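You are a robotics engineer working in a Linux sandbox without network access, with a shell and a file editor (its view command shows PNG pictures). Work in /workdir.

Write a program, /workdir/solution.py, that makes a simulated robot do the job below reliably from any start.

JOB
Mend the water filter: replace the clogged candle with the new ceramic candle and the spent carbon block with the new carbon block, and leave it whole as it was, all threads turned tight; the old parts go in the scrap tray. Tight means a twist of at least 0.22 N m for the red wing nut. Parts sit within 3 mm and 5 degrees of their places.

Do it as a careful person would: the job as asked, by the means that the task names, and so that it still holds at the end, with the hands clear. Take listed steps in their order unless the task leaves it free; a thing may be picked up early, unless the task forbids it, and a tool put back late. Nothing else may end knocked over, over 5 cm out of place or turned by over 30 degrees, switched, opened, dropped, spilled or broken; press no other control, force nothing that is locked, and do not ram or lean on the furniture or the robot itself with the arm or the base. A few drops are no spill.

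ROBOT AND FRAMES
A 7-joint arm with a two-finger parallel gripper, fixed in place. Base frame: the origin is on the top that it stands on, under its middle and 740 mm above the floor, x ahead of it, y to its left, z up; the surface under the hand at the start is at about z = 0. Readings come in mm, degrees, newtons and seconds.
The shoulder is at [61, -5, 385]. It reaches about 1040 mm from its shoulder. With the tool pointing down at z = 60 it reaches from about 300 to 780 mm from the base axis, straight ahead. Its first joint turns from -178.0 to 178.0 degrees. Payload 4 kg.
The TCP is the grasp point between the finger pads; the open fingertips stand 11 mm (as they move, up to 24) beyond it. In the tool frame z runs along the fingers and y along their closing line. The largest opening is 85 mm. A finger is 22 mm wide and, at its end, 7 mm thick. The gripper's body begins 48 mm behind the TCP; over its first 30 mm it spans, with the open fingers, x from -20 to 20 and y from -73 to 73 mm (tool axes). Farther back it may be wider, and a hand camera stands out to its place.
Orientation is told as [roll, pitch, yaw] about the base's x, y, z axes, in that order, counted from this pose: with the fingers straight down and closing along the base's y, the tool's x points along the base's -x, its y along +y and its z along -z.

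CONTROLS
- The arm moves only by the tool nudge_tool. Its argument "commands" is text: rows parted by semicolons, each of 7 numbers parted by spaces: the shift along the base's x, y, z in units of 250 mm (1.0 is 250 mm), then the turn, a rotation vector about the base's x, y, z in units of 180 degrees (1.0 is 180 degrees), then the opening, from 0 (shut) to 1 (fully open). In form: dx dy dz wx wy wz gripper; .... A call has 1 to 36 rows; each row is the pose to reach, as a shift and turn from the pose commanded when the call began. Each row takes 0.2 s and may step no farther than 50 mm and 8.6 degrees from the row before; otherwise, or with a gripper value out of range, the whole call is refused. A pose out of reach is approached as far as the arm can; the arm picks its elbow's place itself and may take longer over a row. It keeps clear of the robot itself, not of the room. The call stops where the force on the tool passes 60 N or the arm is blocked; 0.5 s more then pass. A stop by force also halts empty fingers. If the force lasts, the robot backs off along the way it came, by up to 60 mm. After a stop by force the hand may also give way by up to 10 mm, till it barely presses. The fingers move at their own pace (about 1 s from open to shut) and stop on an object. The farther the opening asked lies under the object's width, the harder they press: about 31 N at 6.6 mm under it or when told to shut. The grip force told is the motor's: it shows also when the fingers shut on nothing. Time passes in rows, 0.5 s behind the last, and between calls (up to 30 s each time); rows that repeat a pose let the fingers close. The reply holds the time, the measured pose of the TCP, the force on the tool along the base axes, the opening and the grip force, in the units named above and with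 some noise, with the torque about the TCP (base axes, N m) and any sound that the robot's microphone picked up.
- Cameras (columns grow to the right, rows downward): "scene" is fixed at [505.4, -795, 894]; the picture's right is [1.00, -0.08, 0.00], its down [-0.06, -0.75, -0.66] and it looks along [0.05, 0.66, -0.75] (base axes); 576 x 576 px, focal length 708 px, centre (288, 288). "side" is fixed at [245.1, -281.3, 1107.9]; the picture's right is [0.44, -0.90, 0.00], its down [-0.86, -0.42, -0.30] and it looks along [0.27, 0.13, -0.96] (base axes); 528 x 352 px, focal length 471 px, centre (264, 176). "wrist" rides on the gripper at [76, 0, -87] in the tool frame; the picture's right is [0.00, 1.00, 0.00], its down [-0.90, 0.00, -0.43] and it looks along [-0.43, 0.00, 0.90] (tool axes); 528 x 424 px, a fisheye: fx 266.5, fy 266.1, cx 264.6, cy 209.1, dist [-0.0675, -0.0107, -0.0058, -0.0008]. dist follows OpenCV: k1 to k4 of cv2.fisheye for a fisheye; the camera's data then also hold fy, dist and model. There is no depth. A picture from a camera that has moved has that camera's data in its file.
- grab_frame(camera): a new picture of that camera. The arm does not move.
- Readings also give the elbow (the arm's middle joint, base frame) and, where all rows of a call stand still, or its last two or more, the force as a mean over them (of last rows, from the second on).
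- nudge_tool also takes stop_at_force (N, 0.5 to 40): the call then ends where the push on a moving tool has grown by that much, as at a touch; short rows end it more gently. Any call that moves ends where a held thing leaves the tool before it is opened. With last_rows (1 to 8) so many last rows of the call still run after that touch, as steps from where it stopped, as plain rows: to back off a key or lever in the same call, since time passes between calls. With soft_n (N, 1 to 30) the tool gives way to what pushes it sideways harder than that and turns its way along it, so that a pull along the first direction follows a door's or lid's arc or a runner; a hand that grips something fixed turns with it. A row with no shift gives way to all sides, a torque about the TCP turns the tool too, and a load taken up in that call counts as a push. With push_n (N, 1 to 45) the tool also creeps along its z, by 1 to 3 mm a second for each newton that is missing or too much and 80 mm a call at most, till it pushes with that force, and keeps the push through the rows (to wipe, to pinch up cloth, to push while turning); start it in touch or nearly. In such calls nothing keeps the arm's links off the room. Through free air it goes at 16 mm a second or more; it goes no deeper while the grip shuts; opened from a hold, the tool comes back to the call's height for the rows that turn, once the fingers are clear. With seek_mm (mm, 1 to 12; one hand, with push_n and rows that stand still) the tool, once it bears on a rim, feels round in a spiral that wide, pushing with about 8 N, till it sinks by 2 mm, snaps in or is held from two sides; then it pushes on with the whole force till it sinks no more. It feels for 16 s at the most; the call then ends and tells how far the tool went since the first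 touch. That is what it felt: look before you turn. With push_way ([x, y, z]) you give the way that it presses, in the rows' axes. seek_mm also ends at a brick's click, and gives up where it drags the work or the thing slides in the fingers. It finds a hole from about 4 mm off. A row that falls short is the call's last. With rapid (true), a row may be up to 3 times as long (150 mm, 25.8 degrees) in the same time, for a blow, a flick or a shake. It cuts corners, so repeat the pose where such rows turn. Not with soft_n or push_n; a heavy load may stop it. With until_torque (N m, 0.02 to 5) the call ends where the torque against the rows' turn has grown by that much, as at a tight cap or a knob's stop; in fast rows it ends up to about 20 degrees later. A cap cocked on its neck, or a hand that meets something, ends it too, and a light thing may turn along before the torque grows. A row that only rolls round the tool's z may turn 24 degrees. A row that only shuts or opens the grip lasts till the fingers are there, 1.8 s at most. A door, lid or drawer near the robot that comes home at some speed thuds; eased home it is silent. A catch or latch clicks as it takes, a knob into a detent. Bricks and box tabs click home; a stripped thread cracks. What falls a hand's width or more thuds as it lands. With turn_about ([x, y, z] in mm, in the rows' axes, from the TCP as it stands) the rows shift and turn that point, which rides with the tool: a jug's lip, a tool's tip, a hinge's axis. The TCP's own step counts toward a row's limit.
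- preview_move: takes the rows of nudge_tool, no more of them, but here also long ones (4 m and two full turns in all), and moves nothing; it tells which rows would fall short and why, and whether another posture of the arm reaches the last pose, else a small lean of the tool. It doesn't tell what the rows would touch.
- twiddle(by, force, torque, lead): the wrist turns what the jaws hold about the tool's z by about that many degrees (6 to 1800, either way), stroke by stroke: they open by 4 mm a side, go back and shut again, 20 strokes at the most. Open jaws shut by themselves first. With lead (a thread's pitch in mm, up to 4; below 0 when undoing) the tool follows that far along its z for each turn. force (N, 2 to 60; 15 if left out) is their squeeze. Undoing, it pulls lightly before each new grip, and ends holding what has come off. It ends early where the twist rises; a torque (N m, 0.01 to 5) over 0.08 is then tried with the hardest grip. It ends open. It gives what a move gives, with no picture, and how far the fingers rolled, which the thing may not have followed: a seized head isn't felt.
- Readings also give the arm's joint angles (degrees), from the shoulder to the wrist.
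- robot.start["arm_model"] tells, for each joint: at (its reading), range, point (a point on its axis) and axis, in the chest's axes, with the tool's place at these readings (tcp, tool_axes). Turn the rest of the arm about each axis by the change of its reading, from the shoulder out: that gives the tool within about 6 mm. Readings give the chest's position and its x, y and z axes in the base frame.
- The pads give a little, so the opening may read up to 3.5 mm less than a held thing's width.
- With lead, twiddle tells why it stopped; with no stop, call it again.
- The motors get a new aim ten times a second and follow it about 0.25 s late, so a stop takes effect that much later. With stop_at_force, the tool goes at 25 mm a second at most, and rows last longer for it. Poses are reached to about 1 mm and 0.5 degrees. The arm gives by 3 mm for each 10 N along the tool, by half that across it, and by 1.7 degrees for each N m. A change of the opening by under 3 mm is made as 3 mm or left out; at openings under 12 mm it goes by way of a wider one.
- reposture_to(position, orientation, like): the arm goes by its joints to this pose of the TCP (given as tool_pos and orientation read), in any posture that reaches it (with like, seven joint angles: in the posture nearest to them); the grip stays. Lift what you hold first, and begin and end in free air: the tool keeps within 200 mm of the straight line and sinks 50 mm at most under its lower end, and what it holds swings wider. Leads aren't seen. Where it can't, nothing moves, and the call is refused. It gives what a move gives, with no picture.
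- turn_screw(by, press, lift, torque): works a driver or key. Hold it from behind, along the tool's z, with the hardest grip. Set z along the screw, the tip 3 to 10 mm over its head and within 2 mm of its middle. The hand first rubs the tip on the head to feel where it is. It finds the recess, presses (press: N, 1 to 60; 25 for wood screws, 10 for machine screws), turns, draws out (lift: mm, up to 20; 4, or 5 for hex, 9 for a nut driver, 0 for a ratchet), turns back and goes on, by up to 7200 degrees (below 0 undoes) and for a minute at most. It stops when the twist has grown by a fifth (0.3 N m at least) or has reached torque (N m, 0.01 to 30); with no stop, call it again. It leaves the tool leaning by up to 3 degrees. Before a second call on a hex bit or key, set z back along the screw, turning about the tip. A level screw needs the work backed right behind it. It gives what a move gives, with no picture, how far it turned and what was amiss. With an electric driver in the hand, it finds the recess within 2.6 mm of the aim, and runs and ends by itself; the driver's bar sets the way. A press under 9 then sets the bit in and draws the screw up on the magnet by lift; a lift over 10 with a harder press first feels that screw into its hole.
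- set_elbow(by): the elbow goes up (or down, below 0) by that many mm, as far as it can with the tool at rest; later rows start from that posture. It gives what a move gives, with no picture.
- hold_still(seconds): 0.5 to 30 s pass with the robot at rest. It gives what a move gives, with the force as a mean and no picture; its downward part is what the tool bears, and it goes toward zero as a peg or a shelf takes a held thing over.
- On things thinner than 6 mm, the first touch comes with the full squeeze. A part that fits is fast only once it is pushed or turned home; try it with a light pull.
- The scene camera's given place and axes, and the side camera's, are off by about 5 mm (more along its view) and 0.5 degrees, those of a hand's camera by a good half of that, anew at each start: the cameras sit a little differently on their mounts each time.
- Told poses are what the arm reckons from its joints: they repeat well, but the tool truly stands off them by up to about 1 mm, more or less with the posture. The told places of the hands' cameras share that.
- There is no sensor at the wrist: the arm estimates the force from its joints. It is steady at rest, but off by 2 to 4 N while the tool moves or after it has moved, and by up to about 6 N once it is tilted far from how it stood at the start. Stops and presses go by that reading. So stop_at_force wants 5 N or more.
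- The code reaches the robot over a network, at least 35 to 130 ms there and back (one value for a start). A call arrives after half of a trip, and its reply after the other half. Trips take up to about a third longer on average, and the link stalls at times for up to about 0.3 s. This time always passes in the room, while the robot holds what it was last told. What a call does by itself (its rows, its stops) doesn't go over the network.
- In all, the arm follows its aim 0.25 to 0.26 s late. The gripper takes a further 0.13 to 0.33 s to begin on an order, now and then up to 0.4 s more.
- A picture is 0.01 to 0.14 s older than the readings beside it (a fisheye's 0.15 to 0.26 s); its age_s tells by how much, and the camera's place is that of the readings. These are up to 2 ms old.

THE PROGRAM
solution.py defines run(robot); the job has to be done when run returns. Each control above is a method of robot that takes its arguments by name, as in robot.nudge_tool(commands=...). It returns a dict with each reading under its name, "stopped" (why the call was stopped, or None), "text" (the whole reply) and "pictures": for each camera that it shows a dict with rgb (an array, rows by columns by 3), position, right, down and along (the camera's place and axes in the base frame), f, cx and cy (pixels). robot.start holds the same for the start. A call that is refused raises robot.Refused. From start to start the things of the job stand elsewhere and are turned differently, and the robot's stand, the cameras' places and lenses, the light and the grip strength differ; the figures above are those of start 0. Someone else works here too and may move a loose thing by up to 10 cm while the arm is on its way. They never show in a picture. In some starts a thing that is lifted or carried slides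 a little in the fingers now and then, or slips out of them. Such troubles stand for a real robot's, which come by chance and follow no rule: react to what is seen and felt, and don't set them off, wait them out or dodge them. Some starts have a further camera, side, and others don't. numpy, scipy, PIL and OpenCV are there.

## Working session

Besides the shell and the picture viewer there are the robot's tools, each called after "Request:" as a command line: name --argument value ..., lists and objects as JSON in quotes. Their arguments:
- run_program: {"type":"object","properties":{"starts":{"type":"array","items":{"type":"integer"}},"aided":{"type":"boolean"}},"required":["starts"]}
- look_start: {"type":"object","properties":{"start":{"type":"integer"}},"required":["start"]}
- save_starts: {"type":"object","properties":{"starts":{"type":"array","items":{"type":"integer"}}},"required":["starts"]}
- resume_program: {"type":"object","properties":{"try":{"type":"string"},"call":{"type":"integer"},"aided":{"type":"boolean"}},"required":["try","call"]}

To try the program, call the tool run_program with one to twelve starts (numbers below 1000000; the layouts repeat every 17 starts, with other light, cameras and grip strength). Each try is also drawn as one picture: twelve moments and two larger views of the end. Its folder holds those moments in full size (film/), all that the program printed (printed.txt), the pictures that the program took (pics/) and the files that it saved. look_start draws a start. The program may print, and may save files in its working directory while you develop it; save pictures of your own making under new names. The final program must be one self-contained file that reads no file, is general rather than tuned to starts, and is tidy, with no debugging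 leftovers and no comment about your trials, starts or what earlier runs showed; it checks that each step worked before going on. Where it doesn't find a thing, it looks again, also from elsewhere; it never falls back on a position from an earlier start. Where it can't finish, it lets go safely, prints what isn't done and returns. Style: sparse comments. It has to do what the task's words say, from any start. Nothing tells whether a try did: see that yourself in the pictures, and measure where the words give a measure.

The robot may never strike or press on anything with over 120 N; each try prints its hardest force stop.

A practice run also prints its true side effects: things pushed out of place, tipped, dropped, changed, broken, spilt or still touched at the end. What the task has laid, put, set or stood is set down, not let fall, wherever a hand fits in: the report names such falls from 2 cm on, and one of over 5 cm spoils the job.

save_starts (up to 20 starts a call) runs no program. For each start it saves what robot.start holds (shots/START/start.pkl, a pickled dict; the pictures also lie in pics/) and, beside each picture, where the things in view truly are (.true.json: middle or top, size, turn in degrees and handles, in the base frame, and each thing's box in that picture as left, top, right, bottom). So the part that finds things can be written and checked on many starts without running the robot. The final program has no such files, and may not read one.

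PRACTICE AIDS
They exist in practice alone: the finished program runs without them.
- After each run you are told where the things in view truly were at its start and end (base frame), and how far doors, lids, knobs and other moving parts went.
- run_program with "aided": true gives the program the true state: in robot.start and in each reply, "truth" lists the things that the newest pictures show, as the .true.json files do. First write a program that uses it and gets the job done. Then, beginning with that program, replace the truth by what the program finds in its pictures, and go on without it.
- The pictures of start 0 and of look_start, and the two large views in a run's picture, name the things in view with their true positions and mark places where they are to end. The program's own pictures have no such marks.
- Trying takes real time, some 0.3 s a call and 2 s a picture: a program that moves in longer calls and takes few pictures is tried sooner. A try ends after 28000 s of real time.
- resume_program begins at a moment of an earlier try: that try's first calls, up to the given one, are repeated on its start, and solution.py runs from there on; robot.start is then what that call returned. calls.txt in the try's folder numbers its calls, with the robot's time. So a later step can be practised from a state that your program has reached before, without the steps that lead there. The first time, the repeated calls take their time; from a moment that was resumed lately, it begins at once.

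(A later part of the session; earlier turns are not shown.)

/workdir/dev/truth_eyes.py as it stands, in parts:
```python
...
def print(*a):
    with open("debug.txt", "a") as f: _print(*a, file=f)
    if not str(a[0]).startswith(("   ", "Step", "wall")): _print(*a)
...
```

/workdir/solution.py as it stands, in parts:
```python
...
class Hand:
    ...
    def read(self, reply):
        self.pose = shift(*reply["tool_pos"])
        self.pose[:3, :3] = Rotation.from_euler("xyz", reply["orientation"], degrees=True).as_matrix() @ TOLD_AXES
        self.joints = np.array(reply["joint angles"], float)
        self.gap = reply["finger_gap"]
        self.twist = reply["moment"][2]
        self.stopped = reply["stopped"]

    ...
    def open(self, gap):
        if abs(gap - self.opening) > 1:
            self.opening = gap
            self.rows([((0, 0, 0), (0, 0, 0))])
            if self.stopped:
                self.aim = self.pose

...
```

```bash
cd /workdir && md5sum solution.py final_v2.py && wc -l solution.py && python -c "import ast;ast.parse(open('solution.py').read());print('ok')" && grep -nE "truth|open\(|imwrite|pickle|\.save\(" solution.py; ls -d runs/044_*; for d in runs/044_*; do echo "== $d"; tail -n 8 $d/printed.txt; done
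```

```text
8552bb8f780e960d865b88819ff77077  solution.py
8552bb8f780e960d865b88819ff77077  final_v2.py
1878 solution.py
ok
1070:    def open(self, gap):
1105:        self.open(gap)
1417:        hand.open(85)
1579:        hand.open(max(hand.opening, NUT_OPENING))
1655:            hand.open(part.hold.opening)
1672:        hand.open(0)
1675:            hand.open(part.hold.opening)
1759:        hand.open(NUT_OPENING)
1772:        self.hand.open(0)
1799:            hand.open(NUT_OPENING)
1823:            hand.open(NUT_OPENING)
1840:                hand.open(NUT_OPENING)
1845:                    hand.open(NUT_OPENING)
1855:        self.hand.open(85)
runs/044_start1003
runs/044_start1004
runs/044_start1005
runs/044_start1006
runs/044_start1007
runs/044_start1008
runs/044_start1009
runs/044_start1010
runs/044_start1011
runs/044_start1012
runs/044_start1013
runs/044_start1014
== runs/044_start1003
Setback: the spent carbon block slipped out.
The filter is mended.
== runs/044_start1004
The filter is mended.
== runs/044_start1005
The filter is mended.
== runs/044_start1006
The filter is mended.
== runs/044_start1007
The filter is mended.
== runs/044_start1008
The filter is mended.
== runs/044_start1009
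Setback: the candle's bell hangs too loosely.
The filter is mended.
== runs/044_start1010
The filter is mended.
== runs/044_start1011
The filter is mended.
== runs/044_start1012
The filter is mended.
== runs/044_start1013
Setback: the carbon block's bell slipped out.
The filter is mended.
== runs/044_start1014
The filter is mended.
```

View /workdir/runs/044_start1013/film.png

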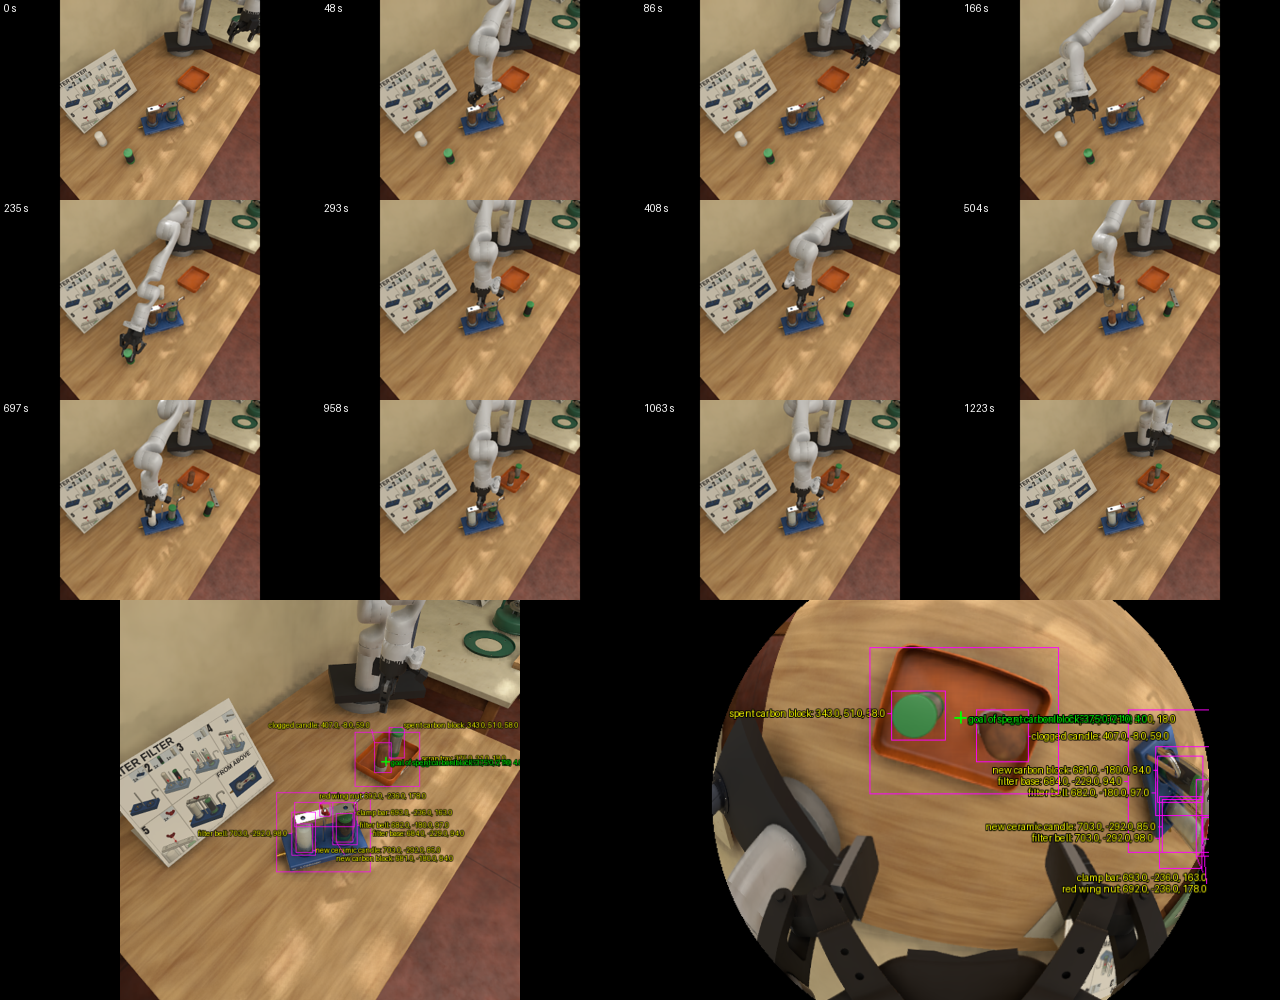

